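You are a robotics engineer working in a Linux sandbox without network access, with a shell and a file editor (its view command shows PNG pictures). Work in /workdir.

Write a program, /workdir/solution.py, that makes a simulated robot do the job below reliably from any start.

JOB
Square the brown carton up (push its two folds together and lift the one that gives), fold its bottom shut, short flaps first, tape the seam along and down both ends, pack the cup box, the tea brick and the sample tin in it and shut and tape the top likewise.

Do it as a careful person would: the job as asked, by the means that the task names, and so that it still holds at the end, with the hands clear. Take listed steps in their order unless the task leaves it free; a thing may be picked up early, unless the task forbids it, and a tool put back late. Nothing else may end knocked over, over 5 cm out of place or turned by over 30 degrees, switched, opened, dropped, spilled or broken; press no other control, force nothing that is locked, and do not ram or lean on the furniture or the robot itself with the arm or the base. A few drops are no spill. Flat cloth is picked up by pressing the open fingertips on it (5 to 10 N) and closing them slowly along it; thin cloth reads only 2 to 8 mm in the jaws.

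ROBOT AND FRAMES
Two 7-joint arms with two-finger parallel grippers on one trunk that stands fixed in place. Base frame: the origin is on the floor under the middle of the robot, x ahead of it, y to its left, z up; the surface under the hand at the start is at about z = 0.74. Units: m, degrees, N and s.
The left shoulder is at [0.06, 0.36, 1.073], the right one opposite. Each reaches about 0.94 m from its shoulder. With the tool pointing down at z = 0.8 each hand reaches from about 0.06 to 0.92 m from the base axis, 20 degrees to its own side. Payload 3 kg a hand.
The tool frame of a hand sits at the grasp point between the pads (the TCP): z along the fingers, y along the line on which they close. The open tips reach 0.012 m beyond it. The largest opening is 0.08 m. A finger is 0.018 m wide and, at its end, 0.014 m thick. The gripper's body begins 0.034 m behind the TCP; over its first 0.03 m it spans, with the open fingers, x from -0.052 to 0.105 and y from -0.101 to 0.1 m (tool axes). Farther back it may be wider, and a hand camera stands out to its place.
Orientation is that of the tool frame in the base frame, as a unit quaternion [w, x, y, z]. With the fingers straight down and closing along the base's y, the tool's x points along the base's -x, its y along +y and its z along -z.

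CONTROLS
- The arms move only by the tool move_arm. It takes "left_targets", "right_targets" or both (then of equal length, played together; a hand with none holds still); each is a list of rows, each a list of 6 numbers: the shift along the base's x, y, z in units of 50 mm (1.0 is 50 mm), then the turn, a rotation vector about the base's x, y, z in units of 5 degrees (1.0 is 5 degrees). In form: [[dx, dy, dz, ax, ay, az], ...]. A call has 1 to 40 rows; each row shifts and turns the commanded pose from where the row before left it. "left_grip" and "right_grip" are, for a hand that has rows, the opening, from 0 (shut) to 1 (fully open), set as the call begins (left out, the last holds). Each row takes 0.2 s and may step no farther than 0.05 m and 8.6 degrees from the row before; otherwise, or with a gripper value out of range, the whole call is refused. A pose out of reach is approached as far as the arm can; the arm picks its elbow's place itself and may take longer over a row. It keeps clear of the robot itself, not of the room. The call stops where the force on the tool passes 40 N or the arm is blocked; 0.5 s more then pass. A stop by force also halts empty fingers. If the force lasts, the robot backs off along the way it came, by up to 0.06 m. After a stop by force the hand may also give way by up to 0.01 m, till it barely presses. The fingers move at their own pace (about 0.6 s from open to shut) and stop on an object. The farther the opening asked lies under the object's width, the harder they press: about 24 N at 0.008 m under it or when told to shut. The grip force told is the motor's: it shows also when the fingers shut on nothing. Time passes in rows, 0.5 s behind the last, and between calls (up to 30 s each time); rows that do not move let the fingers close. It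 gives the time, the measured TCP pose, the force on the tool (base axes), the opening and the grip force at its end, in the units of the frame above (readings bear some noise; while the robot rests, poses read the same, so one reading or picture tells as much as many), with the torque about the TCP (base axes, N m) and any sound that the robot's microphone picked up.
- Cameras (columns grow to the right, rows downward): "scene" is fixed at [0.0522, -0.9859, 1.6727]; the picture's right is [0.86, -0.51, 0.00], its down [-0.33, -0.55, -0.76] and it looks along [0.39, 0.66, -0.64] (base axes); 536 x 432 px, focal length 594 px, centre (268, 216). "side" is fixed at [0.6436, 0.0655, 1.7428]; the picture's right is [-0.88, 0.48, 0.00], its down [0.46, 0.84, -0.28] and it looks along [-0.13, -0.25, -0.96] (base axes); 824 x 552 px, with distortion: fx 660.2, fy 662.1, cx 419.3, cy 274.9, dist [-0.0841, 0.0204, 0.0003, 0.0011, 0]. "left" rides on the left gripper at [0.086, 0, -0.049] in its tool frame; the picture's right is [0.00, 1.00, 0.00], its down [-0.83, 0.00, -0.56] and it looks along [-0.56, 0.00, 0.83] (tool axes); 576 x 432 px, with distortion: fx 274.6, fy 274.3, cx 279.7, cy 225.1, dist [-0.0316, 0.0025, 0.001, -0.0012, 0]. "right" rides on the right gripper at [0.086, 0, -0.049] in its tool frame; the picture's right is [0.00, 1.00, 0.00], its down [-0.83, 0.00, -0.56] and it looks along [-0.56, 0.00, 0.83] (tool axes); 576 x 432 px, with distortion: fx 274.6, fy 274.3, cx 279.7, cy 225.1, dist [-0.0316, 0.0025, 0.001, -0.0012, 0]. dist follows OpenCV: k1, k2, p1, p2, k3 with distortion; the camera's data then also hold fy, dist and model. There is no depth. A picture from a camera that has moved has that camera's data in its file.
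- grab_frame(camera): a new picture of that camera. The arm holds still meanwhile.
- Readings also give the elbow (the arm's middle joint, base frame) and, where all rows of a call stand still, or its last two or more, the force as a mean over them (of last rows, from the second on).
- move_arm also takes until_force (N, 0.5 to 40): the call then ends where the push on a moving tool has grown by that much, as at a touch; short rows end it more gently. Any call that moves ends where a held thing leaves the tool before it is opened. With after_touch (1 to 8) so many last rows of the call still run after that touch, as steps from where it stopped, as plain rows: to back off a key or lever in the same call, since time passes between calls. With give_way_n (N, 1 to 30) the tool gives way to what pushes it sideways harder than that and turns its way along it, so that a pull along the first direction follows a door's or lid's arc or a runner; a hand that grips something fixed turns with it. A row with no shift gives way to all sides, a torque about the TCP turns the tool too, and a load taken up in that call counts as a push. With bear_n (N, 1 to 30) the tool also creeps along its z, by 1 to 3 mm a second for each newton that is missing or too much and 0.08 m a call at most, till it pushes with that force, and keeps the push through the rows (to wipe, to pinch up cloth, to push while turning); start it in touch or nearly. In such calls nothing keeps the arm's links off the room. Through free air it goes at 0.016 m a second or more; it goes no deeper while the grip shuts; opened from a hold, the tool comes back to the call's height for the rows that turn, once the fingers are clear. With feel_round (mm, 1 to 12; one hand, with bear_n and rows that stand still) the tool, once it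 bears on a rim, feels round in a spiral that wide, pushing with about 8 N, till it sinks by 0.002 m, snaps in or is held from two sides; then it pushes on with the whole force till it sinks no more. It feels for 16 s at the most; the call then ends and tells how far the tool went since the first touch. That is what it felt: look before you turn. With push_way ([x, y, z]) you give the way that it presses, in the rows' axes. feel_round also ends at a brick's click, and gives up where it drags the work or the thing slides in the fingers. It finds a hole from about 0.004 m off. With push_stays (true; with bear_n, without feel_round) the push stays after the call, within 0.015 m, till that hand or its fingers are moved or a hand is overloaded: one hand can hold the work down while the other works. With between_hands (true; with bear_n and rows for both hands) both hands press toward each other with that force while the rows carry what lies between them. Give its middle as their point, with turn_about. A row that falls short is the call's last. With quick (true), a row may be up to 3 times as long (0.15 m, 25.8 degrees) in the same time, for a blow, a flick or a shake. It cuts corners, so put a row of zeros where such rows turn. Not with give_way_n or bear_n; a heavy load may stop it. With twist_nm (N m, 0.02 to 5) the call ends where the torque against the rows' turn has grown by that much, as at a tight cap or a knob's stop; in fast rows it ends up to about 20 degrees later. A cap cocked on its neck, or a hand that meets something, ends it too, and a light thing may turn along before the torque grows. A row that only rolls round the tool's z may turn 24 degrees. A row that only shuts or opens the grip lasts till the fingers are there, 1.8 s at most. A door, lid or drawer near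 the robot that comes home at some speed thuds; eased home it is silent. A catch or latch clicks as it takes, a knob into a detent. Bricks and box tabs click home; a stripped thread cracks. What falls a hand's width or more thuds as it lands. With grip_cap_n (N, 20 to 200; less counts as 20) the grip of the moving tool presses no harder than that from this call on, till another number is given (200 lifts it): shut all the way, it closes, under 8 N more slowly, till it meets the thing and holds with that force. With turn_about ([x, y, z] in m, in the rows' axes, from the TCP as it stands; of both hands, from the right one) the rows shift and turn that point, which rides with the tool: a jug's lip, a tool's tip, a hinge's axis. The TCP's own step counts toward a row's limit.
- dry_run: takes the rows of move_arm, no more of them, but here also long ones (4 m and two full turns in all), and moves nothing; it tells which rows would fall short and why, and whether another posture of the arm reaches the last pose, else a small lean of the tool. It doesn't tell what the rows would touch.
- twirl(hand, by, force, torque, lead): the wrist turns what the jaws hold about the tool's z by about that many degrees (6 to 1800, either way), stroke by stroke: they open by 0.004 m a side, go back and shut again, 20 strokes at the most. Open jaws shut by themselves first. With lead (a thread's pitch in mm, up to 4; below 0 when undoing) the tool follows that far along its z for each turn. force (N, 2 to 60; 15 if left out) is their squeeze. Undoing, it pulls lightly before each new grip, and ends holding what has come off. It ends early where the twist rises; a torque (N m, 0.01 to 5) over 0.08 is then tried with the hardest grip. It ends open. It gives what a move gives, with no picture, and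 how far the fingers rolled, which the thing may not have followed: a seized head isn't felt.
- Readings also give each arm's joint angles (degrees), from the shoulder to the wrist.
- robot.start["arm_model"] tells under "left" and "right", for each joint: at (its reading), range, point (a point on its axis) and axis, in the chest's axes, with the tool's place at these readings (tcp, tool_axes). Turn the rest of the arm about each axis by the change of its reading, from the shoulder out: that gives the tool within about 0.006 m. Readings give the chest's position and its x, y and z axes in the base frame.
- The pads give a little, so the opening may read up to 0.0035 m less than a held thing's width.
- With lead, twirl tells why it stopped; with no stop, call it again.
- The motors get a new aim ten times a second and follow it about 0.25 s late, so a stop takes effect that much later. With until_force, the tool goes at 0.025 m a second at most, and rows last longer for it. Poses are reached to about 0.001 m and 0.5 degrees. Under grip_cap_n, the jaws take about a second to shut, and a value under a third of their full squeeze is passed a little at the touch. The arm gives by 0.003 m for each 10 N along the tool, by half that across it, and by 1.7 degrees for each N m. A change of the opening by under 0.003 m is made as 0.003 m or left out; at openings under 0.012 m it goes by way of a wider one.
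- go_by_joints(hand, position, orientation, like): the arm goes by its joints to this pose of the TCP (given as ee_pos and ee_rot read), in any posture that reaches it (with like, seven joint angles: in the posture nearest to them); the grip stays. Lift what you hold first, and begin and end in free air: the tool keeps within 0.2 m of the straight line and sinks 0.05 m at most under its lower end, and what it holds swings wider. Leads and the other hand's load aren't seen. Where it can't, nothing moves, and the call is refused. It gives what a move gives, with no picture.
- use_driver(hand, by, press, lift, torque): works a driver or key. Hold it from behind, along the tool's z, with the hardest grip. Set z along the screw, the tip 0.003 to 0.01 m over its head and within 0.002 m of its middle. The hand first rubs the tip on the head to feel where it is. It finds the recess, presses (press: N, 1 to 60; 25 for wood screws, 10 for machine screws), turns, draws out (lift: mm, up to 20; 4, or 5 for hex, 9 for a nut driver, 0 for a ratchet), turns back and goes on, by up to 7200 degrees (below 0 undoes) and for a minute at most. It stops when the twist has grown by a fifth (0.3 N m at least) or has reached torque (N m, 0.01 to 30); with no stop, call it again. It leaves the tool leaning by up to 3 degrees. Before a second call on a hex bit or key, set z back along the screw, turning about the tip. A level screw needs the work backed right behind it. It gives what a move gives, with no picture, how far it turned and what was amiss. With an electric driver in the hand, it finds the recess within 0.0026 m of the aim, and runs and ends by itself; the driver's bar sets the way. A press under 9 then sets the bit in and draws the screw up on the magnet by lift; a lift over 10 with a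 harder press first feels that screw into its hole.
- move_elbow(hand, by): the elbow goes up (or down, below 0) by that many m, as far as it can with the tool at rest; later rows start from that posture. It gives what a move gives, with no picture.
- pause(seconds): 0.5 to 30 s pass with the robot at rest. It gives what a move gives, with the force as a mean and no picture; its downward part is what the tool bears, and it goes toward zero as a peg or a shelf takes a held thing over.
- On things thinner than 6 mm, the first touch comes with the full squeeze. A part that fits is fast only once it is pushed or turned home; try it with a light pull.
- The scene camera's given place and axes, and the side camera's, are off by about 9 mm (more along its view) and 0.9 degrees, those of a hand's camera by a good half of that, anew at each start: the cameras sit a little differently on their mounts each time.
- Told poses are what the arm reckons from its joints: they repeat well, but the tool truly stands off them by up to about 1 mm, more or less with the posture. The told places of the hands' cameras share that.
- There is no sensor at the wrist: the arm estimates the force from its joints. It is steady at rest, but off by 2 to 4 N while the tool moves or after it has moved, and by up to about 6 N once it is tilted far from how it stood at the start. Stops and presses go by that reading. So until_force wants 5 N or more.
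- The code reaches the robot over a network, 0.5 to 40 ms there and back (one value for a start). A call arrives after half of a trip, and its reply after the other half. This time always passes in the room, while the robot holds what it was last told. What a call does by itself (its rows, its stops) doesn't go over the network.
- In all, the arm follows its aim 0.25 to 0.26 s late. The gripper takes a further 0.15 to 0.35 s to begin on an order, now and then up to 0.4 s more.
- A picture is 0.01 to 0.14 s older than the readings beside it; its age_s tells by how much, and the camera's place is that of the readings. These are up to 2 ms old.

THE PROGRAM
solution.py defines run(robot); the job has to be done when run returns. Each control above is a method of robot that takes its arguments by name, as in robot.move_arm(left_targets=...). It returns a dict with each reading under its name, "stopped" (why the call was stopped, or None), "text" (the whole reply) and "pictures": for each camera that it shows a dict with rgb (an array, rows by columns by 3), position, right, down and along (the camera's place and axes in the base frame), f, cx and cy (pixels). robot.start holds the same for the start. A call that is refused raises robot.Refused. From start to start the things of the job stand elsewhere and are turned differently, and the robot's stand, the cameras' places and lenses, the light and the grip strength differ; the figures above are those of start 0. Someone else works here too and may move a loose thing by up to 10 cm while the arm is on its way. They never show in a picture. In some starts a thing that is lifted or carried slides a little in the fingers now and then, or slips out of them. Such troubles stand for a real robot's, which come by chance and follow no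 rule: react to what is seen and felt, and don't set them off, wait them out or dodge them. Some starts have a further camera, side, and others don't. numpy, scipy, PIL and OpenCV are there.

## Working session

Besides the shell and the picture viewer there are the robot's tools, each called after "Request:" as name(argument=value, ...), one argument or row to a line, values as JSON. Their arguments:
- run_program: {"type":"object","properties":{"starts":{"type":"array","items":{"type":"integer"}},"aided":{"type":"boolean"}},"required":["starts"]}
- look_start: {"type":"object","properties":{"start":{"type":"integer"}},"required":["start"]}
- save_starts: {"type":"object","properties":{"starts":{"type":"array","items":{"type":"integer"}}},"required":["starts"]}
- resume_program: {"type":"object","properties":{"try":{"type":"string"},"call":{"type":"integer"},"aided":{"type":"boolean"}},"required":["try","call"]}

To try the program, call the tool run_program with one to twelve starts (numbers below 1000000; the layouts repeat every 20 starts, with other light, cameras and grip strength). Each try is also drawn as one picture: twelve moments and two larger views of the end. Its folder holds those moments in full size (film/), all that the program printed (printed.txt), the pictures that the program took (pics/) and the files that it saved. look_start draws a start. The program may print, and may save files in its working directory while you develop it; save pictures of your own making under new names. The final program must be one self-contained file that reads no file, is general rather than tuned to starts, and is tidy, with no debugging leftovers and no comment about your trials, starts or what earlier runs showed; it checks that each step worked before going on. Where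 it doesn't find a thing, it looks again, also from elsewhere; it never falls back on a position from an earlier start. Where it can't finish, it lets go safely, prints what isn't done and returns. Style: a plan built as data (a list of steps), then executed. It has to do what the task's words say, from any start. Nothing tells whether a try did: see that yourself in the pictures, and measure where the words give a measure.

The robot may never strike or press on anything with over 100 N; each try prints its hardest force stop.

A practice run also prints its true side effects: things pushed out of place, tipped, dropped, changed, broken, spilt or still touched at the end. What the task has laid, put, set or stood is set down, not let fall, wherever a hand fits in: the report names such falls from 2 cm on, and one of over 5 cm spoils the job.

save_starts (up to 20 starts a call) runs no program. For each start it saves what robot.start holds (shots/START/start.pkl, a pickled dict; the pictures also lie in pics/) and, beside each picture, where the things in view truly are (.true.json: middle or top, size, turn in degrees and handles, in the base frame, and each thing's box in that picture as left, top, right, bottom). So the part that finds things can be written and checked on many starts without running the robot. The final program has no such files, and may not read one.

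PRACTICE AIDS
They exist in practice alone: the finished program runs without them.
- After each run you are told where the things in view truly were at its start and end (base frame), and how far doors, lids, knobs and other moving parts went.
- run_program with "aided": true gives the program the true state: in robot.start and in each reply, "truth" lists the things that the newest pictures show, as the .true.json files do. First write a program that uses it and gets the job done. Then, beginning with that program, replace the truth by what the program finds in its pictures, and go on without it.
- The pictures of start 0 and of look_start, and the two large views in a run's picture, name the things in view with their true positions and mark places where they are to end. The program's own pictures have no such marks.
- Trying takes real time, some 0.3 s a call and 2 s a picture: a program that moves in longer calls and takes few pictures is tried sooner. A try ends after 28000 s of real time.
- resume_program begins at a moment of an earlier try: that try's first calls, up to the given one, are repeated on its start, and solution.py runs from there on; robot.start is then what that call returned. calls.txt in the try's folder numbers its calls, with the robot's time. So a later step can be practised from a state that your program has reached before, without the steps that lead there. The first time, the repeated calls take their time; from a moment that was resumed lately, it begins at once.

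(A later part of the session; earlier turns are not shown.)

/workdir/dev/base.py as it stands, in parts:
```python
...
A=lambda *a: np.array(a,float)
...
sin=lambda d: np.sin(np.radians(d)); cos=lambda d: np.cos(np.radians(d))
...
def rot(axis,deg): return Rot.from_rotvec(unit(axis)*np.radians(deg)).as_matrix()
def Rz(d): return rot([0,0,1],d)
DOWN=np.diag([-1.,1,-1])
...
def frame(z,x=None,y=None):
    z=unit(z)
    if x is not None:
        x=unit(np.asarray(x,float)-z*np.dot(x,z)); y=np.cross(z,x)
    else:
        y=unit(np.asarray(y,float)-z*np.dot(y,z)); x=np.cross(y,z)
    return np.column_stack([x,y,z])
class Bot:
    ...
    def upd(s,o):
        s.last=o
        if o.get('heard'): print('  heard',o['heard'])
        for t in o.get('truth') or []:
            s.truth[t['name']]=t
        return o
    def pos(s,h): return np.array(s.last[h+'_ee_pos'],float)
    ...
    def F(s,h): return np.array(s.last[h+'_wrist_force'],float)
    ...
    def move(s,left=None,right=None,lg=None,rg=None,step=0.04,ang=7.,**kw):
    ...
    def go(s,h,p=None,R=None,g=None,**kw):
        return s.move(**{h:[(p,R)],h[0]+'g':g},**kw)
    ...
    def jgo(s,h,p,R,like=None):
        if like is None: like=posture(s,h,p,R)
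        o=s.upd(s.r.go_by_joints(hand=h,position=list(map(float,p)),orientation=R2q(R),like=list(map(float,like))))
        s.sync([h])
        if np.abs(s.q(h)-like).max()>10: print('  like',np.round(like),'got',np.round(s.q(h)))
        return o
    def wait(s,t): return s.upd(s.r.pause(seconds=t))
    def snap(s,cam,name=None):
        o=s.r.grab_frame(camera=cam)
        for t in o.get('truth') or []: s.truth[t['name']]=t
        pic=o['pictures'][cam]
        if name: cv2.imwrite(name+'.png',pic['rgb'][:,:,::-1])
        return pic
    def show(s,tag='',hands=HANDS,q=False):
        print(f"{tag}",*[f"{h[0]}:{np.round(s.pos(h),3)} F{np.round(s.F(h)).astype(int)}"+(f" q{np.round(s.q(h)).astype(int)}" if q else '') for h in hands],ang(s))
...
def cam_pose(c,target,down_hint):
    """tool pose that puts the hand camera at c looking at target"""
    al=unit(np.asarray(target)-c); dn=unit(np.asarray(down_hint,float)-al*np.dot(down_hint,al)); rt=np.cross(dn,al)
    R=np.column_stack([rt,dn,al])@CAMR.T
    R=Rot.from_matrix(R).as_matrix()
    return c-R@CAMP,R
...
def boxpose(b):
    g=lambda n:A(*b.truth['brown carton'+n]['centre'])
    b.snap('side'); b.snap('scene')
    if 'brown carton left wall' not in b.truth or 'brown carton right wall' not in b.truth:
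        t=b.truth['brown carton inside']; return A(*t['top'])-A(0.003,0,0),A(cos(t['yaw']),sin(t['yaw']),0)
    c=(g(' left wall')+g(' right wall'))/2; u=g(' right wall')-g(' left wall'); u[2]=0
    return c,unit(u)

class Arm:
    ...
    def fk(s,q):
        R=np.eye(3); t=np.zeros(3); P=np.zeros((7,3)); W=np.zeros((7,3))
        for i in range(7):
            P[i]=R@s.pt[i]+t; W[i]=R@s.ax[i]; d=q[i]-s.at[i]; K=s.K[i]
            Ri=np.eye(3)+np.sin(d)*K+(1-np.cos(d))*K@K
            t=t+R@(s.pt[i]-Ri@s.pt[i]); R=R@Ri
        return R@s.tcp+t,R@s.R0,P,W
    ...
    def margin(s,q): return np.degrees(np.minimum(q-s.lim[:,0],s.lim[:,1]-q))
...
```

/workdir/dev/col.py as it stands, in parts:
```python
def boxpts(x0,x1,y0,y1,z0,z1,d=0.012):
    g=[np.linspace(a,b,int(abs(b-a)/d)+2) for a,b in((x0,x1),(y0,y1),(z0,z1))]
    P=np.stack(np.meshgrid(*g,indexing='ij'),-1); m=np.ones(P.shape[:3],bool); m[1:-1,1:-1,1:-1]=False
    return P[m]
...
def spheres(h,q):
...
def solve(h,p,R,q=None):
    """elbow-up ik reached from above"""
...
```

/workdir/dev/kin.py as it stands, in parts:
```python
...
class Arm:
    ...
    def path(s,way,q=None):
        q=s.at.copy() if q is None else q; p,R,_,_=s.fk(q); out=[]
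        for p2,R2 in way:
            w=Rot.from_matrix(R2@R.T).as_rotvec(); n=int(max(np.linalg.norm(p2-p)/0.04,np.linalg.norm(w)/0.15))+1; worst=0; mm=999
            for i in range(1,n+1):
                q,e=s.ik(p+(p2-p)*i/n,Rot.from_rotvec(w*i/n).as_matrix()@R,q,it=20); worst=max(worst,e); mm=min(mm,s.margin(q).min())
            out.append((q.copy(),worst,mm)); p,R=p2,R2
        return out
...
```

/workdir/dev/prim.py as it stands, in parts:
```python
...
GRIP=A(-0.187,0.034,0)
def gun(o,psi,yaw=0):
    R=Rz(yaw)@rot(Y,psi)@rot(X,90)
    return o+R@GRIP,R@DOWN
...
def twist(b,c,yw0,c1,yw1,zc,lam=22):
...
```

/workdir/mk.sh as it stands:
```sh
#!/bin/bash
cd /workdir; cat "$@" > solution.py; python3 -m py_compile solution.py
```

```bash
cd /workdir; cat dev/kin.py dev/col.py; ls tmp/*.py; cat tmp/k6.py; cat dev/lay.py; cat dev/cam.py; cat tile.py
```

```text
import numpy as np, pickle
from scipy.spatial.transform import Rotation as Rot
_s=pickle.load(open('/workdir/shots/15/start.pkl','rb'))
class Arm:
    def __init__(s,m,chest=np.array([0,0,1.073])):
        s.at=np.radians(m['at']); s.lim=np.radians(m['range']); s.pt=np.array(m['point'])+chest
        s.ax=np.array(m['axis']); s.ax/=np.linalg.norm(s.ax,axis=1)[:,None]
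        s.tcp=np.array(m['tcp'])+chest; s.R0=Rot.from_matrix(np.array(m['tool_axes']).T).as_matrix()
        s.K=[np.array([[0,-a[2],a[1]],[a[2],0,-a[0]],[-a[1],a[0],0]]) for a in s.ax]
    def fk(s,q):
        R=np.eye(3); t=np.zeros(3); P=np.zeros((7,3)); W=np.zeros((7,3))
        for i in range(7):
            P[i]=R@s.pt[i]+t; W[i]=R@s.ax[i]; d=q[i]-s.at[i]; K=s.K[i]
            Ri=np.eye(3)+np.sin(d)*K+(1-np.cos(d))*K@K
            t=t+R@(s.pt[i]-Ri@s.pt[i]); R=R@Ri
        return R@s.tcp+t,R@s.R0,P,W
    def ik(s,p,R,q,it=60,centre=0.3):
        q=q.copy(); mid=s.lim.mean(1); half=(s.lim[:,1]-s.lim[:,0])/2
        for k in range(it):
            pp,RR,P,W=s.fk(q)
            e=np.r_[p-pp,0.3*Rot.from_matrix(R@RR.T).as_rotvec()]
            J=np.vstack([np.cross(W,pp-P).T,0.3*W.T])
            Ji=J.T@np.linalg.inv(J@J.T+1e-4*np.eye(6)); x=(q-mid)/half
            n=(np.eye(7)-Ji@J)@(-centre*x**3*0.3) if k<it-8 else 0
            dq=Ji@e+n; m=np.abs(dq).max()
            if m>0.3: dq*=0.3/m
            q=np.clip(q+dq,s.lim[:,0],s.lim[:,1])
            if m<1e-4: break
        return q,np.linalg.norm(e)
    def margin(s,q): return np.degrees(np.minimum(q-s.lim[:,0],s.lim[:,1]-q))
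    def path(s,way,q=None):
        q=s.at.copy() if q is None else q; p,R,_,_=s.fk(q); out=[]
        for p2,R2 in way:
            w=Rot.from_matrix(R2@R.T).as_rotvec(); n=int(max(np.linalg.norm(p2-p)/0.04,np.linalg.norm(w)/0.15))+1; worst=0; mm=999
            for i in range(1,n+1):
                q,e=s.ik(p+(p2-p)*i/n,Rot.from_rotvec(w*i/n).as_matrix()@R,q,it=20); worst=max(worst,e); mm=min(mm,s.margin(q).min())
            out.append((q.copy(),worst,mm)); p,R=p2,R2
        return out
ARM={h:Arm(_s['arm_model'][h]) for h in('left','right')}
def report(h,way,q=None,names=None):
    o=ARM[h].path(way,q)
    for i,(q,e,m) in enumerate(o):
        P=ARM[h].fk(q)[2]
        print(h[0],names[i] if names else i,'q',np.round(np.degrees(q)).astype(int),'err %.3f marg %.0f'%(e,m),'elb',np.round(P[3],2),'wr',np.round(P[5],2))
    return q
def boxpts(x0,x1,y0,y1,z0,z1,d=0.012):
    g=[np.linspace(a,b,int(abs(b-a)/d)+2) for a,b in((x0,x1),(y0,y1),(z0,z1))]
    P=np.stack(np.meshgrid(*g,indexing='ij'),-1); m=np.ones(P.shape[:3],bool); m[1:-1,1:-1,1:-1]=False
    return P[m]
BODY=np.vstack([boxpts(-.022,.022,-.101,.101,-.06,-.037),boxpts(-.03,.03,-.101,.101,-.1,-.06),boxpts(-.052,-.02,-.017,.017,-.078,-.047),
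    boxpts(.068,.105,-.017,.017,-.068,-.034),boxpts(.03,.07,-.008,.008,-.095,-.06),
    np.array([[.046*np.cos(a),.046*np.sin(a),z] for a in np.arange(0,6.28,.3) for z in(-.105,-.12,-.14,-.16)])])
def fingerpts(w):
    return np.vstack([boxpts(-.009,.009,s*w/2,s*(w/2+.014),-.012,.012,.007) for s in(1,-1)]+[boxpts(-.0105,.0105,s*w/2,s*(w/2+.026),-.037,-.022,.007) for s in(1,-1)])
def spheres(h,q):
    p,R,P,W=ARM[h].fk(q); z=R[:,2]; S=[]
    for t in(.17,.21,.25): S.append((*(p-z*t),.052))
    S.append((*P[5],.06))
    e=P[5]-W[4]*0.384*np.sign(np.dot(W[4],P[5]-P[3]))
    side=W[5]*(1 if h=='right' else -1)
    for t in np.linspace(0,1,7): S.append((*(P[5]+(e-P[5])*t),.06))
    S.append((*P[3],.07))
    for t in np.linspace(0,1,4): S.append((*(P[0]+(P[2]-P[0])*t),.07))
    return np.array(S)
def sdbox(P,c,R,half):
    d=np.abs((P-c)@R)-half
    return np.linalg.norm(np.maximum(d,0),axis=1)+np.minimum(d.max(1),0)
def leaf(P,x0):
    d=(x0-P[:,0])*sin(55)+(P[:,2]-T)*cos(55)
    return np.maximum(d,P[:,2]-T-0.265)
def armarm(ql,qr):
    o=[]
    for h,q in(('left',ql),('right',qr)):
        p,R,_,_=ARM[h].fk(q); B=BODY[::3]@R.T+p
        o.append(np.vstack([np.c_[B,np.zeros(len(B))],spheres(h,q)]))
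    a,b=o
    return (np.linalg.norm(a[:,None,:3]-b[None,:,:3],axis=2)-a[:,None,3]-b[None,:,3]).min()
def solve(h,p,R,q=None):
    """elbow-up ik reached from above"""
    arm=ARM[h]
    if q is not None: return arm.ik(p,R,q,it=25)
    best=None; sg=1 if h=='right' else -1; az=np.degrees(np.arctan2(sg*p[1]+0.36,p[0]-0.06))
    for q7 in(-150,-45,60):
        for q5 in(-50,50):
            q,e=arm.ik(p,R,np.radians([az,10,0,115,q5,55,q7]),it=60)
            sc=e*1000-min(arm.margin(q).min(),30)+0.1*abs(np.degrees(q[2]))+0.1*abs(np.degrees(q[4]))
            if best is None or sc<best[0]: best=(sc,q,e)
    return best[1],best[2]
tmp/k1.py
tmp/k2.py
tmp/k3.py
tmp/k4.py
tmp/k5.py
tmp/k6.py
tmp/sh2.py
tmp/sheet.py
for f in('base','kin','col','prim'): exec(open(f'/workdir/dev/{f}.py').read())
def side(C,n,half,a,h,de): return C+n*(half-a)+Z*h,frame(-(n*cos(de)+Z*sin(de)),x=n)
def ops(c,yw):
    u=A(cos(yw),sin(yw),0); w=np.cross(Z,u); C=lambda z:A(*c,z); O={}
    for h,sg in(('left',1),('right',-1)):
        n=w*sg
        O['blong',h]=[side(C(0.922),n,0.072,*k) for k in((-0.05,0.15,45),(-0.03,0.05,45),(0.045,0.017,45))]
        O['tlong',h]=[side(C(0.853),n,0.072,*k) for k in((-0.1,0.15,30),(-0.095,0.012,25),(-0.03,0.03,28),(0,0.045,45),(0.045,0.017,45))]
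        lam=42; d=Z*cos(-80)-u*sin(-80); R=frame(-(n*sin(lam)+d*cos(lam)),x=n)
        O['roll3',h]=[(C(T+0.092*sin(a)+0.104*cos(a)+l)+rot(w,-a)@(n*0.0875+u*-0.012+Z*0.035),rot(w,-a)@R) for a,l in((0,0.15),(0,0),(30,0),(60,0),(90,0),(90,0.15))]
        O['far',h]=[side(C(0.849),u,0.102,*k) for k in((-0.03,0.15,78),(-0.03,0.056,78),(0.024,-0.014,78))]
        O['near',h]=[side(C(0.849),-u,0.102,*k) for k in((-0.03,0.15,78),(-0.03,0.056,78),(0.024,-0.014,78))]
    P=lambda a,h:C(0.855)+u*a+Z*h
    O['tape','right']=[gun(P(a,h),psi,yw) for a,h,psi in((0.112,-0.05,105),(0.1,0.01,100),(0.06,0.01,80),(0,0.01,60),(-0.06,0.01,40),(-0.1,0.01,22),(-0.112,-0.03,22),(-0.112,-0.08,22),(-0.14,-0.08,35))]
    return O
for yw in(0,20,30,40):
  for c in((0.43,-0.09),(0.43,0.02),(0.53,-0.09),(0.53,0.02)):
    s=''
    for (k,h),way in ops(c,yw).items():
        q,e=solve(h,*way[0]); o=ARM[h].path(way,q); Q=np.degrees([j[0] for j in o])
        s+=' %s%s%s%2.0f/%3.0f'%(k,h[0].upper(),'!' if max(j[1] for j in o)>0.003 else ' ',min(j[2] for j in o),np.abs(Q[:,5]).min())
    print(yw,c,s)
import json,glob,sys
def things(s):
    T={}
    for f in sorted(glob.glob(f'/workdir/shots/{s}/pics/*.true.json')):
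        for t in json.load(open(f))['things']: T[t['name']]=t
    return T
if __name__=='__main__':
    for s in range(20):
        T=things(s)
        def f(n):
            t=T.get(n)
            return '%5.2f,%5.2f,%4d'%(t['centre'][0],t['centre'][1],t['yaw']) if t else '       -        '
        print('%2d'%s,*['%s %s'%(k,f(n)) for k,n in (('C','brown carton'),('G','red tape gun'),('cup','cup box'),('br','tea brick'),('tin','sample tin'))])
import numpy as np, cv2, json
def load(p):
    c=json.load(open(p[:-4]+'.json')); c={k:(np.array(v) if isinstance(v,list) else v) for k,v in c.items()}
    c['rgb']=cv2.imread(p)[:,:,::-1]; return c
def project(c,P):
    P=np.asarray(P,float)-c['position']; Z=P@c['along']; x=P@c['right']/Z; y=P@c['down']/Z
    if 'dist' in c:
        k1,k2,p1,p2,k3=c['dist']; r2=x*x+y*y; g=1+k1*r2+k2*r2**2+k3*r2**3
        x,y=x*g+2*p1*x*y+p2*(r2+2*x*x),y*g+p1*(r2+2*y*y)+2*p2*x*y
    return np.stack([c['f']*x+c['cx'],c.get('fy',c['f'])*y+c['cy']],-1)
def ortho(c,x0,x1,y0,y1,z,res):
    xs=np.arange(x0,x1,res); ys=np.arange(y1,y0,-res)
    X,Y=np.meshgrid(xs,ys); uv=project(c,np.stack([X,Y,X*0+z],-1)).astype(np.float32)
    return cv2.remap(np.ascontiguousarray(c['rgb']),uv[...,0],uv[...,1],cv2.INTER_CUBIC)
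import sys,cv2,numpy as np,os,glob
# tile.py run cols scale names...
d=sys.argv[1]
if not os.path.isdir(d): d=sorted(glob.glob('/workdir/runs/'+('*' if d=='-' else d+'*')))[-1]
cols=int(sys.argv[2]); sc=float(sys.argv[3]); ims=[]
names=[]
for n in sys.argv[4:]:
    names+=sorted(glob.glob(f'{d}/{n}.png'))
for n in names:
    im=cv2.imread(n); im=cv2.resize(im,(int(576*sc),int(432*sc)),interpolation=cv2.INTER_CUBIC if sc>1 else cv2.INTER_AREA)
    if os.environ.get("FLIP"): im=im[::-1,::-1].copy()
    cv2.putText(im,os.path.basename(n)[:-4],(3,16),0,0.55,(0,255,255),2); ims.append(im)
while len(ims)%cols: ims.append(ims[0]*0)
cv2.imwrite('/workdir/tmp/t.png',np.vstack([np.hstack(ims[i:i+cols]) for i in range(0,len(ims),cols)])); print(d,len(names))
```

```bash
cd /workdir; cat dev/e6.py dev/e7.py dev/e8.py dev/e16.py dev/e17.py dev/e18.py dev/e19.py dev/e21.py
```

```text
def run(robot):
    b=Bot(robot)
    c=b.truth['brown carton']; C=A(*c['centre']); yw=np.radians(c['yaw']); u=A(np.cos(yw),np.sin(yw),0); z=A(0,0,1); v=np.cross(z,u)
    T=0.74; C[2]=T
    P=lambda a,h,s=0: C+u*a+z*h+v*s
    def pr(t):
        print(t,*[f"{h[0]} u{np.dot(b.pos(h)-C,u):.4f} z{b.pos(h)[2]-T:.4f} Fu{np.dot(b.F(h),u):.1f} Fz{b.F(h)[2]:.1f}" for h in('left','right')],ang(b))
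    lean=lambda a: frame(-z*np.cos(np.radians(a))+u*np.sin(np.radians(a)),x=u)
    RL=frame(-z+u*0.105,x=-u); RR=lean(0)
    b.move(left=[(P(-0.118,0.12),RL)],right=[(P(0.265,0.12),RR)],lg=0.6,rg=0.6)
    b.snap('side')
    b.go('left',P(-0.112,0.018)); b.go('right',P(0.258,0.02))
    b.go('left',P(-0.112,0.0),until_force=6,step=0.002)
    o=b.go('right',P(0.22,0.02),until_force=8,step=0.003)
    def step(du,dz,dl=0,n=1,da=0,**kw):
        w=list(-v*da/5/n)
        o=b.upd(robot.move_arm(right_targets=[list((u*du+z*dz)/0.05/n)+w]*n,left_targets=[list((u*dl)/0.05/n)+[0,0,0]]*n,**kw)); pr('%.1f %.1f'%(du*1e3,dz*1e3)); return o
    step(-0.012,0,0.012,3)
    th0=2; a0_=0
    tip=lambda al: lean(al)@A(-0.009,0,0.004)
    for th,rel,al in [(8,0.0,0),(15,0.005,0),(25,0.004,0),(35,0.002,10),(45,0.001,25),(55,0,35),(62,0,40),(68,0,40)]:
        a,a0=np.radians(th),np.radians(th0); th0=th
        d=tip(a0_)-tip(al)
        o=step(0.14*(np.cos(a)-np.cos(a0))+rel+d@u,0.14*(np.sin(a)-np.sin(a0))-(0.008 if th==25 else 0)+d[2],-rel,3,da=al-a0_); a0_=al
        if o['stopped']: break
    b.snap('left','l1'); b.snap('scene','s1'); b.show()
def run(robot):
    b=Bot(robot); b.snap('side')
    C=A(0.501,0.008,0.74); yw=np.radians(-93); u=A(np.cos(yw),np.sin(yw),0); z=A(0,0,1); v=np.cross(z,u); T=0.74
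    P=lambda a,h,s=0: C+u*a+z*h+v*s
    def pr(t):
        print(t,*[f"{h[0]} u{np.dot(b.pos(h)-C,u):.4f} z{b.pos(h)[2]-T:.4f} Fu{np.dot(b.F(h),u):.1f} Fz{b.F(h)[2]:.1f}" for h in('left','right')],ang(b),b.last['stopped'])
    def step(du,dz,dl=None,n=3,**kw):
        if dl is not None: kw['left_targets']=[list((u*dl)/0.05/n)+[0,0,0]]*n
        o=b.upd(robot.move_arm(right_targets=[list((u*du+z*dz)/0.05/n)+[0,0,0]]*n,**kw)); pr('%.1f %.1f'%(du*1e3,dz*1e3)); return o
    step(0,0,-0.008)
    step(-0.012,0.003,-0.008)
    step(-0.012,0.000,-0.008)
    step(-0.012,0.000,-0.008)
    step(-0.012,0.000,-0.008)
    b.snap('scene','s1')
    step(0,0,-0.03)
    b.go('left',b.pos('left')+A(0,0.08,0.2))
    b.snap('side')
    for i in range(9):
        step(-0.012,0,n=4,bear_n=15,push_way=[0,0,-1])
    b.snap('scene','s2')
    for i in range(5):
        step(0.015,0.008)
    b.go('right',b.pos('right')+A(0,-0.02,0.05)); pr('end')
    b.snap('scene','s3')
def run(robot):
    b=Bot(robot)
    yw=-93; u=A(cos(yw),sin(yw),0); v=np.cross(Z,u)
    C=A(0.499,-0.0155,0.8135)
    d=unit(Z*cos(12)-v*sin(12)); lam=45
    def pose(sg,gap,a=0,c=C):
        n=u*sg; R=frame(-(n*sin(lam)+d*cos(lam)),x=n); Q=rot(-u,a)
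        return c+Q@(n*(0.1035+0.014+gap)+Z*0.04-v*0.015),Q@R
    up=lambda pr,h:(pr[0]+Z*h,pr[1])
    b.move(left=[up(pose(-1,0.03,30),0.12)],right=[up(pose(1,0.03,30),0.12)],lg=0.5,rg=0.5); b.show("up",q=True)
    b.move(left=[pose(-1,0.02)],right=[pose(1,0.02)]); b.snap('side','a0'); b.show('pre',q=True)
    b.move(left=[pose(-1,-0.004)],right=[pose(1,-0.004)],step=0.005); b.show('clamp')
    cen=lambda a,m: A(C[0]-0.03*a/90,C[1],T+0.1255*sin(a)+0.0735*cos(a)+m)
    b.move(left=[pose(-1,-0.004,a,cen(a,0.012)) for a in range(0,91,6)],right=[pose(1,-0.004,a,cen(a,0.012)) for a in range(0,91,6)]); b.show('rolled',q=True)
    b.snap('scene','a1')
    b.move(left=[pose(-1,-0.004,90,cen(90,-0.001))],right=[pose(1,-0.004,90,cen(90,-0.001))],step=0.004); b.show('down')
    b.move(left=[pose(-1,0.03,90,cen(90,0))],right=[pose(1,0.03,90,cen(90,0))],step=0.01); b.show('free')
    b.move(left=[(A(0.47,0.22,1.1),DOWN)],right=[(A(0.47,-0.25,1.1),DOWN)])
    b.snap('side','a2'); b.snap('scene','a3'); b.show('end')
    for k,t in b.truth.items():
        if 'carton' in k: print(k[13:],{a:v for a,v in t.items() if a in('centre','pivot','top')})
def run(robot):
    b=Bot(robot)
    c=b.truth['brown carton']; C=A(*c['centre']); yw=c['yaw']; u=A(cos(yw),sin(yw),0); C[2]=T
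    b.go('right',A(0.5,-0.3,1.0),DOWN); b.snap('side'); b.snap('right')
    R=frame(-Z,x=u); p=C+u*0.1
    b.go('right',p+Z*0.06,R,g=1); b.go('right',p+Z*0.028); b.go('right',p+Z*0.01,until_force=6,step=0.002); b.show('touch',hands=['right'])
    b.by('right',-Z*0.002); b.show('press',hands=['right'])
    b.by('right',A(-0.03,-0.03,0),step=0.01); b.show('drag',hands=['right'])
    b.go('right',None,Rz(15)@R,ang=3); b.show('twist15',hands=['right'])
    b.go('right',None,R,ang=3); b.show('back',hands=['right'])
    b.by('right',-Z*0.004); b.show('press',hands=['right'])
    b.go('right',None,Rz(15)@R,ang=3); b.show('twist15',hands=['right'])
    b.go('right',None,R,ang=3); b.show('back',hands=['right'])
    b.by('right',Z*0.05)
    c=b.truth['brown carton']; C=A(*c['centre']); yw=c['yaw']; u=A(cos(yw),sin(yw),0); C[2]=T
    pl=C-u*0.07; pr=C+u*0.2; RL=frame(-Z,x=-u); RR=frame(-Z,x=u)
    b.go('right',pr+Z*0.06,RR); b.go('left',pl+Z*0.2,RL,g=1); b.move(left=[(pl+Z*0.028,RL)],right=[(pr+Z*0.028,RR)])
    b.go('left',pl,until_force=6,step=0.002); b.go('right',pr,until_force=6,step=0.002); b.show('touch')
    pl=b.cmd['left'][0]-Z*0.002; pr=b.cmd['right'][0]-Z*0.002; m=(pl+pr)/2
    for a0,a1 in((0,0),(0,20),(20,-15)):
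        b.move(left=[(m+Rz(a)@(pl-m),Rz(a)@RL) for a in np.linspace(a0,a1,8)],right=[(m+Rz(a)@(pr-m),Rz(a)@RR) for a in np.linspace(a0,a1,8)]); b.show('two %d'%a1)
    b.move(left=[(b.pos('left')+Z*0.05,None)],right=[(b.pos('right')+Z*0.05,None)]); b.show('up')
def run(robot):
    b=Bot(robot)
    b.by('left',A(0.02,0.08,0.1)); b.jgo('left',A(0.45,0.3,1.15),frame(-Z,x=Y)); b.show('l',q=True)
    p=A(0.526,-0.3735,0.769); R=Rz(-1)@DOWN
    b.go('right',A(0.4,-0.3,1.15)); b.go('right',p+Z*0.3,R); b.go('right',p+Z*0.02); b.go('right',p-Z*0.005,until_force=5,step=0.002); b.show('set')
    b.go('right',g=0.6); b.wait(0.6); b.by('right',Z*0.25); b.jgo('right',A(0.45,-0.3,1.15),frame(-Z,x=-Y))
    c,u=boxpose(b); b.show('gun',q=True)
    if u[0]<0: u=-u
    w=np.cross(Z,u)
    roll(b,c,w,0.0735,0.092,0.104,(-0.005,0.048),-1)
    b.snap('side','a0'); b.snap('scene','a1'); b.show('r2')
    roll(b,c,w,0.0735,0.104,0.092,(-0.012,0.035),-1)
    b.snap('side','a2'); b.snap('scene','a3'); b.show('r3')
    for k,t in b.truth.items():
        if 'carton' in k: print(k[13:],{a:v for a,v in t.items() if a in('centre','pivot','top')})
def run(robot):
    b=Bot(robot); c,u=boxpose(b)
    if u[0]<0: u=-u
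    w=np.cross(Z,u); yw=np.degrees(np.arctan2(u[1],u[0]))
    splay(b,c,w,0.853)
    b.jgo('right',A(0.4,-0.3,1.1),frame(-Z,x=-Y)); b.jgo('left',A(0.4,0.45,1.15),frame(-Z,x=Y))
    c,u=boxpose(b)
    if u[0]<0: u=-u
    w=np.cross(Z,u); yw=np.degrees(np.arctan2(u[1],u[0])); P=lambda a,z: A(c[0],c[1],z)+u*a
    def drop(name,wd):
        b.go('left',g=(wd+0.008)/0.08); b.wait(0.7); print(b.last.get('heard'),tr(b,name))
    wd=pick(b,'sample tin',150); R=Rz(yw+180)@DOWN
    b.go('left',P(-0.027,1.0),R); b.go('left',P(-0.027,0.87)); b.go('left',P(-0.046,0.86),step=0.01); b.show('mid',hands=['left']); b.go('left',P(-0.046,0.82),step=0.01); b.show('low',hands=['left']); print(tr(b,'sample tin')); b.snap('side','a0')
    drop('sample tin',wd); b.go('left',P(-0.04,1.05))
    wd=pick(b,'cup box',0); R=Rz(yw)@DOWN
    b.go('left',P(0.034,1.0),R); b.go('left',P(0.034,0.87)); b.go('left',P(0.034,0.82),step=0.01); b.show('low',hands=['left']); print(tr(b,'cup box'))
    drop('cup box',wd); b.go('left',P(0.034,1.05))
    wd=pick(b,'tea brick',0)
    b.go('left',P(0,1.0),Rz(yw+40)@DOWN); b.go('left',P(0,0.865)); b.go('left',None,Rz(yw+90)@DOWN,ang=4); b.show('tw',hands=['left'])
    b.go('left',P(0,0.824),step=0.01); b.show('low',hands=['left']); print(tr(b,'tea brick')); b.snap('side','a1')
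    drop('tea brick',wd); b.go('left',P(0,1.05)); b.jgo('left',A(0.4,0.35,1.15),frame(-Z,x=Y)); b.snap('side','a2'); b.snap('scene','a3'); b.show('end')
def run(robot):
    b=Bot(robot); c,u=boxpose(b)
    if u[0]<0: u=-u
    w=np.cross(Z,u); yw=np.degrees(np.arctan2(u[1],u[0])); P=lambda a,z: A(c[0],c[1],z)+u*a
    def drop(name,wd):
        b.go('left',g=(wd+0.008)/0.08); b.wait(0.7); print(b.last.get('heard'),tr(b,name))
    wd=b.last['left_grip_width']; print(wd); b.snap('left')
    b.go('left',P(0,1.0),Rz(yw+40)@DOWN); b.go('left',P(0,0.865)); b.go('left',None,Rz(yw+90)@DOWN,ang=4); b.show('tw',hands=['left'])
    b.go('left',P(0,0.824),step=0.01); b.show('low',hands=['left']); print(tr(b,'tea brick')); b.snap('side','a1')
    drop('tea brick',wd); b.go('left',P(0,1.05)); b.jgo('left',A(0.4,0.35,1.15),frame(-Z,x=Y)); b.snap('side','a2'); b.show('end')
    c,u=boxpose(b)
    if u[0]<0: u=-u
    w=np.cross(Z,u)
    top_short(b,c,u,0.849); top_long(b,c,w,0.853); b.snap('side','a3')
def run(robot):
    b=Bot(robot); c,u=boxpose(b)
    if u[0]<0: u=-u
    twist(b,c,np.degrees(np.arctan2(u[1],u[0])),A(0.47,-0.05),45,0.853-0.03)
    b.jgo('left',A(0.45,0.3,1.15),frame(-Z,x=Y)); b.jgo('right',A(0.45,-0.33,1.05),DOWN)
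    take_gun(b); c,u=boxpose(b)
    if u[0]<0: u=-u
    tape(b,c,u,0.855)
    b.jgo('left',*cam_pose(c+A(-0.15,0.12,0.3),c,-Z)); b.go('left',g=1); b.snap('left','a4')
```

```bash
cd /workdir; cat > tmp/k7.py <<'E'
for f in('base','kin','col','prim'): exec(open(f'/workdir/dev/{f}.py').read())
PATH=((0.125,-0.05,120),(0.112,0.0,120),(0.1,0.012,80),(0.06,0.01,55),(0,0.01,45),(-0.06,0.01,35),(-0.1,0.01,22),(-0.112,-0.03,22),(-0.112,-0.075,22),(-0.14,-0.075,40))
for top in(0.924,0.855):
 for yw in(-15,0,15,25,35):
  s=''
  for x in(0.43,0.47,0.52):
   s+=' |'
   for y in(-0.09,-0.03,0.03,0.09):
    u=A(cos(yw),sin(yw),0); P=lambda a,h:A(x,y,top)+u*a+Z*h
    way=[gun(P(a,h),psi,yw) for a,h,psi in PATH]
    q,e=solve('right',*way[4])
    o=ARM['right'].path(way[4::-1],q)+ARM['right'].path(way[4:],q)
    m=min((j[2],int(ARM['right'].margin(j[0]).argmin())+1) for j in o)
    s+=' %s%2.0f:%d'%('!' if max(j[1] for j in o)>0.003 else ' ',*m)
  print(top,'%3d'%yw,s)
E
python3 tmp/k7.py
```

```text
0.924 -15  | ! 0:4 ! 0:4 ! 0:5 ! 0:5 | ! 0:4 ! 0:5 ! 0:5 ! 0:5 | ! 0:4   3:5 ! 0:5 ! 0:5
0.924   0  | ! 0:1 ! 0:4 ! 0:4   4:5 | ! 0:2 ! 0:4   1:4  10:4 | ! 0:4 ! 0:4   6:4  14:4
0.924  15  | ! 0:2 ! 0:2 ! 0:4   1:4 | ! 0:4 ! 0:4 ! 0:4   5:4 |   1:4   2:4   6:4 !11:4
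0.924  25  | ! 0:4 ! 0:4 ! 0:4   2:4 |   2:4   1:4   3:4 ! 8:4 |  11:4 !10:4 ! 4:7 ! 4:7
0.924  35  |   7:4   5:4   5:4 ! 8:4 |  14:4  12:4 !11:7 ! 8:7 | ! 7:7 !12:7 ! 4:7 ! 5:7
0.855 -15  | ! 0:4 ! 0:4 ! 0:5 ! 0:5 | ! 0:4 ! 0:5 ! 0:5 ! 0:5 | ! 0:4   4:5 ! 0:5 ! 0:5
0.855   0  | ! 0:3 ! 0:4 ! 0:4   6:5 | ! 0:4 ! 0:4   3:4  12:4 | ! 0:4   1:4   8:4  16:4
0.855  15  | ! 0:4 ! 0:4 ! 0:4   4:4 | ! 0:4 ! 0:4   2:4   8:4 |   5:4   6:4   9:4 ! 3:2
0.855  25  | ! 0:4 ! 0:4   1:4   6:4 |   6:4   5:4   7:4 !10:2 |  14:4 !13:4 ! 1:2 ! 3:2
0.855  35  |  10:4   8:4   9:4 !10:2 |  16:4  15:4 !14:7 ! 4:2 | ! 6:2 ! 4:2 ! 7:2 ! 4:2
```

```bash
cd /workdir; cat > tmp/k8.py <<'E'
for f in('base','kin','col','prim'): exec(open(f'/workdir/dev/{f}.py').read())
import sys
PATH=((0.125,-0.05,118),(0.112,0.0,118),(0.1,0.012,80),(0.06,0.01,65),(0,0.01,45),(-0.06,0.01,35),(-0.1,0.01,20),(-0.112,-0.03,20),(-0.112,-0.075,20),(-0.14,-0.075,40))
def gun(o,psi,yaw,be):
    R=Rz(yaw)@rot(Y,psi)@rot(X,90)
    return o+R@GRIP,R@rot(Y,be)@DOWN
for be in(0,15):
 for top in(0.924,0.855):
  for yw in(15,22,30):
   s=''
   for x in(0.43,0.455,0.48):
    s+=' |'
    for y in(-0.09,-0.05,-0.01,0.03):
     u=A(cos(yw),sin(yw),0); P=lambda a,h:A(x,y,top)+u*a+Z*h
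     way=[gun(P(a,h),psi,yw,be) for a,h,psi in PATH]
     q,e=solve('right',*way[4])
     o=ARM['right'].path(way[4::-1],q)+ARM['right'].path(way[4:],q)
     m=min((j[2],int(ARM['right'].margin(j[0]).argmin())+1) for j in o)
     s+=' %s%2.0f:%d'%('!' if max(j[1] for j in o)>0.003 else ' ',*m)
   print(be,top,'%3d'%yw,s)
print(gun(A(0,0,0),0,0,15))
E
python3 tmp/k8.py
```

```text
0 0.924  15  | ! 0:2 ! 0:1 ! 0:1 ! 0:4 | ! 0:4 ! 0:4 ! 0:4 ! 0:4 | ! 0:4 ! 0:4 ! 0:4 ! 0:4
0 0.924  22  | ! 0:4 ! 0:4 ! 0:4 ! 0:4 | ! 0:4 ! 0:4 ! 0:4 ! 0:4 |   1:4   0:4   1:4   3:4
0 0.924  30  |   1:4 ! 0:4 ! 0:4   0:4 |   5:4   4:4   4:4   5:4 |  10:4   8:4   8:4   9:4
0 0.855  15  | ! 0:4 ! 0:4 ! 0:4 ! 0:4 | ! 0:4 ! 0:4 ! 0:4 ! 0:4 | ! 0:4 ! 0:4   0:4   3:4
0 0.855  22  | ! 0:4 ! 0:4 ! 0:4 ! 0:4 |   0:4 ! 0:4   0:4   3:4 |   4:4   4:4   5:4   6:4
0 0.855  30  |   4:4   3:4   3:4   4:4 |   8:4   7:4   7:4   8:4 |  12:4  11:4  11:4 !12:4
15 0.924  15  | ! 0:4 ! 0:4 ! 0:4   1:4 | ! 0:4   0:4   2:4   5:4 |   4:4   4:4   6:4   9:4
15 0.924  22  |   2:4   2:4   3:4   5:4 |   6:4   6:4   7:4   9:4 |  11:4  10:4  11:4  13:4
15 0.924  30  |  10:4   9:4   9:4  11:4 |  14:4  13:4  14:4  15:4 |  19:4  18:4  18:4  19:4
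15 0.855  15  |   0:4   1:4   3:4   6:4 |   4:4   5:4   6:4   9:4 |   8:4   9:4  10:4  13:4
15 0.855  22  |   6:4   6:4   7:4   9:4 |  10:4  10:4  11:4  13:4 |  14:4  14:4  15:4  16:4
15 0.855  30  |  13:4  12:4  13:4  14:4 |  17:4  17:4  17:4  18:4 |  21:4  21:4  21:4  20:2
(array([-0.187,  0.   ,  0.034]), array([[-0.9659,  0.    , -0.2588],
       [-0.2588,  0.    ,  0.9659],
       [ 0.    ,  1.    , -0.    ]]))
```

```bash
cd /workdir; cat > tmp/k9.py <<'E'
for f in('base','kin','col','prim'): exec(open(f'/workdir/dev/{f}.py').read())
PATH=((0.125,-0.05,118),(0.112,0.0,118),(0.1,0.012,90),(0.07,0.01,80),(0.06,0.01,65),(0,0.01,45),(-0.06,0.01,35),(-0.1,0.01,20),(-0.112,-0.075,20))
def gun(o,psi,yaw,be=15):
    R=Rz(yaw)@rot(Y,psi)@rot(X,90)
    return o+R@GRIP,R@rot(Y,be)@DOWN
GUN=np.vstack([boxpts(-.295,-.168,.024,.044,-.018,.018),boxpts(-.16,0.0,-.012,.03,-.029,.029),boxpts(-.15,-.06,.03,.113,-.029,.029)])
def holder(P,u,w,a,s,phi,lam,sg):
    n=-u*cos(phi)+w*sin(phi)
    return P(a,0.008)+w*s,frame(-(n*sin(lam)+Z*cos(lam)),x=n*sg)
def pts(h,q):
    p,R,_,_=ARM[h].fk(q); B=BODY[::2]@R.T+p
    return np.vstack([np.c_[B,np.zeros(len(B))],spheres(h,q)])
def dist(a,b): return (np.linalg.norm(a[:,None,:3]-b[None,:,:3],axis=2)-a[:,None,3]-b[None,:,3]).min()
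yw=30
for top in(0.924,0.855):
  for x,y in((0.43,-0.05),(0.48,0.0)):
     u=A(cos(yw),sin(yw),0); w=np.cross(Z,u); P=lambda a,h:A(x,y,top)+u*a+Z*h
     way=[gun(P(a,h),psi,yw) for a,h,psi in PATH]
     q,e=solve('right',*way[4])
     o=ARM['right'].path(way[4::-1],q)[::-1]+ARM['right'].path(way[5:],q)
     RP=[pts('right',j[0]) for j in o]; GP=[np.c_[GUN@(Rz(yw)@rot(Y,psi)@rot(X,90)).T+P(a,h),np.zeros(len(GUN))] for a,h,psi in PATH]
     for a,s,phi,lam in((-0.07,0,0,0),(-0.07,0,0,20),(-0.065,0,45,25),(-0.065,0,55,30),(0,0.06,90,30),(0.03,0.06,90,35)):
        ql,e=solve('left',*holder(P,u,w,a,s,phi,lam,1)); L=pts('left',ql)
        print(top,x,y,(a,s,phi,lam),'e%.3f m%2.0f'%(e,ARM['left'].margin(ql).min()),' '.join('%3.0f/%3.0f'%(dist(L,r)*1e3,dist(L,g)*1e3) for r,g in zip(RP,GP)))
E
python3 tmp/k9.py
```

```text
0.924 0.43 -0.05 (-0.07, 0, 0, 0) e0.000 m34  98/168  94/133  56/106   4/ 49 -10/-14 -19/-32   5/-32  38/  2  46/  3
0.924 0.43 -0.05 (-0.07, 0, 0, 20) e0.000 m11  72/195  80/160 103/129  55/ 85   8/ 48 -11/-45 -19/-45  19/-26  35/  4
0.924 0.43 -0.05 (-0.065, 0, 45, 25) e0.000 m36 148/148 154/114 107/ 92  62/ 57  24/ 35   1/-19   3/-29  24/-19  33/  1
0.924 0.43 -0.05 (-0.065, 0, 55, 30) e0.000 m35 162/140 171/106 110/ 80  66/ 47  28/ 27   2/ -5   7/-11  31/ -7  41/  1
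0.924 0.43 -0.05 (0, 0.06, 90, 30) e0.000 m26 112/ 71 131/ 44 108/ 31  98/ 31  93/ 16 102/ 15 118/ 30 145/ 32 150/ 42
0.924 0.43 -0.05 (0.03, 0.06, 90, 35) e0.000 m31 111/ 53 129/ 35 114/ 35 106/ 22 102/ 21 117/ 27 135/ 34 170/ 41 177/ 68
0.924 0.48 0.0 (-0.07, 0, 0, 0) e0.000 m42  72/168  92/133  56/106   4/ 49 -10/-14 -19/-32   5/-32  38/  2  46/  3
0.924 0.48 0.0 (-0.07, 0, 0, 20) e0.000 m16  77/195  82/160 103/129  55/ 85   8/ 48 -11/-45 -19/-45  19/-26  35/  4
0.924 0.48 0.0 (-0.065, 0, 45, 25) e0.000 m34 109/148 146/114 107/ 92  62/ 57  24/ 35   1/-19   3/-29  24/-19  33/  1
0.924 0.48 0.0 (-0.065, 0, 55, 30) e0.000 m33 120/140 155/106 110/ 80  66/ 47  28/ 27   2/ -5   7/-11  31/ -7  41/  1
0.924 0.48 0.0 (0, 0.06, 90, 30) e0.000 m27 112/ 71 131/ 44 108/ 31  98/ 31  93/ 16 102/ 15 118/ 30 145/ 32 150/ 42
0.924 0.48 0.0 (0.03, 0.06, 90, 35) e0.000 m31 111/ 53 129/ 35 114/ 35 106/ 22 102/ 21 117/ 27 135/ 34 170/ 41 177/ 68
0.855 0.43 -0.05 (-0.07, 0, 0, 0) e0.000 m38 101/168 105/133  56/106   4/ 49 -10/-14 -19/-32   5/-32  38/  2  46/  3
0.855 0.43 -0.05 (-0.07, 0, 0, 20) e0.000 m24  78/195  95/160 103/129  55/ 85   8/ 48 -11/-45 -19/-45  19/-26  35/  4
0.855 0.43 -0.05 (-0.065, 0, 45, 25) e0.000 m34 153/148 166/114 107/ 92  62/ 57  24/ 35   1/-19   3/-29  24/-19  33/  1
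0.855 0.43 -0.05 (-0.065, 0, 55, 30) e0.000 m29 162/140 171/106 110/ 80  66/ 47  28/ 27   2/ -5   7/-11  31/ -7  41/  1
0.855 0.43 -0.05 (0, 0.06, 90, 30) e0.000 m35 112/ 71 131/ 44 108/ 31  98/ 31  93/ 16 102/ 15 102/ 30 144/ 32 150/ 42
0.855 0.43 -0.05 (0.03, 0.06, 90, 35) e0.000 m38 111/ 53 129/ 35 114/ 35 106/ 22 102/ 21 100/ 27 120/ 34 170/ 41 177/ 68
0.855 0.48 0.0 (-0.07, 0, 0, 0) e0.000 m43  77/168  98/133  56/106   4/ 49 -10/-14 -19/-32   5/-32  38/  2  46/  3
0.855 0.48 0.0 (-0.07, 0, 0, 20) e0.000 m29  67/195  83/160 103/129  55/ 85   8/ 48 -11/-45 -19/-45  19/-26  35/  4
0.855 0.48 0.0 (-0.065, 0, 45, 25) e0.000 m31 113/148 158/114 107/ 92  62/ 57  24/ 35   1/-19   3/-29  24/-19  33/  1
0.855 0.48 0.0 (-0.065, 0, 55, 30) e0.000 m23 124/140 171/106 110/ 80  66/ 47  28/ 27   2/ -5   7/-11  31/ -7  41/  1
0.855 0.48 0.0 (0, 0.06, 90, 30) e0.000 m35 112/ 71 131/ 44 108/ 31  98/ 31  93/ 16 102/ 15 107/ 30 145/ 32 150/ 42
0.855 0.48 0.0 (0.03, 0.06, 90, 35) e0.000 m37 111/ 53 129/ 35 114/ 35 106/ 22 102/ 21 105/ 27 122/ 34 170/ 41 177/ 68
```

```bash
cd /workdir
cat > dev/tp.py <<'E'
def gun(o,psi,yaw=0,be=15):
    R=Rz(yaw)@rot(Y,psi)@rot(X,90)
    return o+R@GRIP,R@rot(Y,be)@DOWN
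def take_gun(b):
    b.jgo('right',A(0.45,-0.33,1.05),DOWN); b.snap('right'); b.snap('side')
    g=b.truth['red tape gun']; Rg=Rz(g['yaw']); O=A(*g['centre'])-Rg@A(-0.1415,0.0505,0)
    p=O+Rg@GRIP; R=Rg@rot(Y,15)@DOWN
    b.go('right',p+Z*0.1,R,g=0.6); b.go('right',p); b.show('at',hands=['right'])
    b.go('right',g=0.0,grip_cap_n=200); b.wait(1)
    b.go('right',p+Z*0.06,step=0.02); b.go('right',p+Z*0.3); print('took',b.truth['red tape gun'],b.last['right_grip_width'],b.pos('right')-p)
class Tp:
    def __init__(s,b,top):
        c,u=boxpose(b)
        if u[0]<0: u=-u
        s.b=b; s.c=c; s.u=u; s.w=np.cross(Z,u); s.yw=np.degrees(np.arctan2(u[1],u[0])); s.top=top; s.F0=b.F('right'); print('box',c,s.yw)
    def P(s,a,h,l=0): return A(s.c[0],s.c[1],s.top)+s.u*a+Z*h+s.w*l
    def hold(s,a,l,h,phi,lam):
        n=-s.u*cos(phi)+s.w*sin(phi); return s.P(a,h,l),frame(-(n*sin(lam)+Z*cos(lam)),x=n)
    def roller(s,cmd=False):
        p,R=s.b.cmd['right'] if cmd else (s.b.pos('right'),s.b.R('right'))
        Rg=R@(rot(Y,15)@DOWN).T; o=p-Rg@GRIP-s.P(0,0)
        return o@s.u,o[2],np.degrees(np.arctan2(-Rg[2,0],Rg[:,0]@s.u)),o@s.w
    def sh(s,t):
        b=s.b; F=b.F('right')-s.F0; cc=[A(*k['centre'])-s.c for k in b.last.get('truth') or [] if k['name']=='brown carton']
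        print(t,'| %.4f %.4f %.1f'%s.roller()[:3],'Fu %.1f Fz %.1f'%(F@s.u,F[2]),'L%d'%b.F('left')[2],'du %.3f'%(cc[0]@s.u if cc else 9),b.last['right_grip_width'],b.last.get('heard') or '')
    def g(s,*w,**kw):
        kw.setdefault('step',0.006)
        o=s.b.move(right=[gun(s.P(a,h),psi,s.yw) for a,h,psi in w],**kw); s.sh(w[-1]); return o
    def look(s,n):
        b=s.b
        b.jgo('left',*cam_pose(s.P(0.2,0.12,0.13),s.P(0.1,-0.03),-Z)); b.snap('left',n+'0')
        b.jgo('left',*cam_pose(s.P(-0.2,0.12,0.13),s.P(-0.1,-0.03),-Z)); b.snap('left',n+'1')
E
sed -i "s/        if o.get('heard'): print('  heard',o\['heard'\])/        if o.get('heard') and o['heard'] not in('rip','snap'): print('  heard',o['heard'])/" dev/base.py
cat > dev/e25.py <<'E'
def run(robot):
    b=Bot(robot); c,u=boxpose(b)
    if u[0]<0: u=-u
    twist(b,c,np.degrees(np.arctan2(u[1],u[0])),A(0.46,-0.04),30,0.922-0.03)
    b.jgo('left',A(0.45,0.3,1.15),frame(-Z,x=Y))
    for i in range(3):
        take_gun(b)
        if b.last['right_grip_width']>0.015: break
    t=Tp(b,0.924)
    b.jgo('left',*t.hold(-0.065,0,0.16,45,25)); b.go('left',*t.hold(-0.065,0,0.06,45,25),g=0.6); b.go('left',*t.hold(-0.065,0,0.007,45,25),step=0.01); b.snap('side'); b.show('H1',q=True)
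    b.go('right',*gun(t.P(0.1,0.15,-0.2),40,t.yw)); b.go('right',*gun(t.P(0.14,0.08),90,t.yw)); b.go('right',*gun(t.P(0.14,0.05),118,t.yw))
    b.go('right',*gun(t.P(0.125,-0.05),118,t.yw)); b.snap('side','a0'); b.show('far',q=True)
E
./mk.sh dev/base.py dev/prim.py dev/tp.py dev/e25.py
```

```text
(no output)
```

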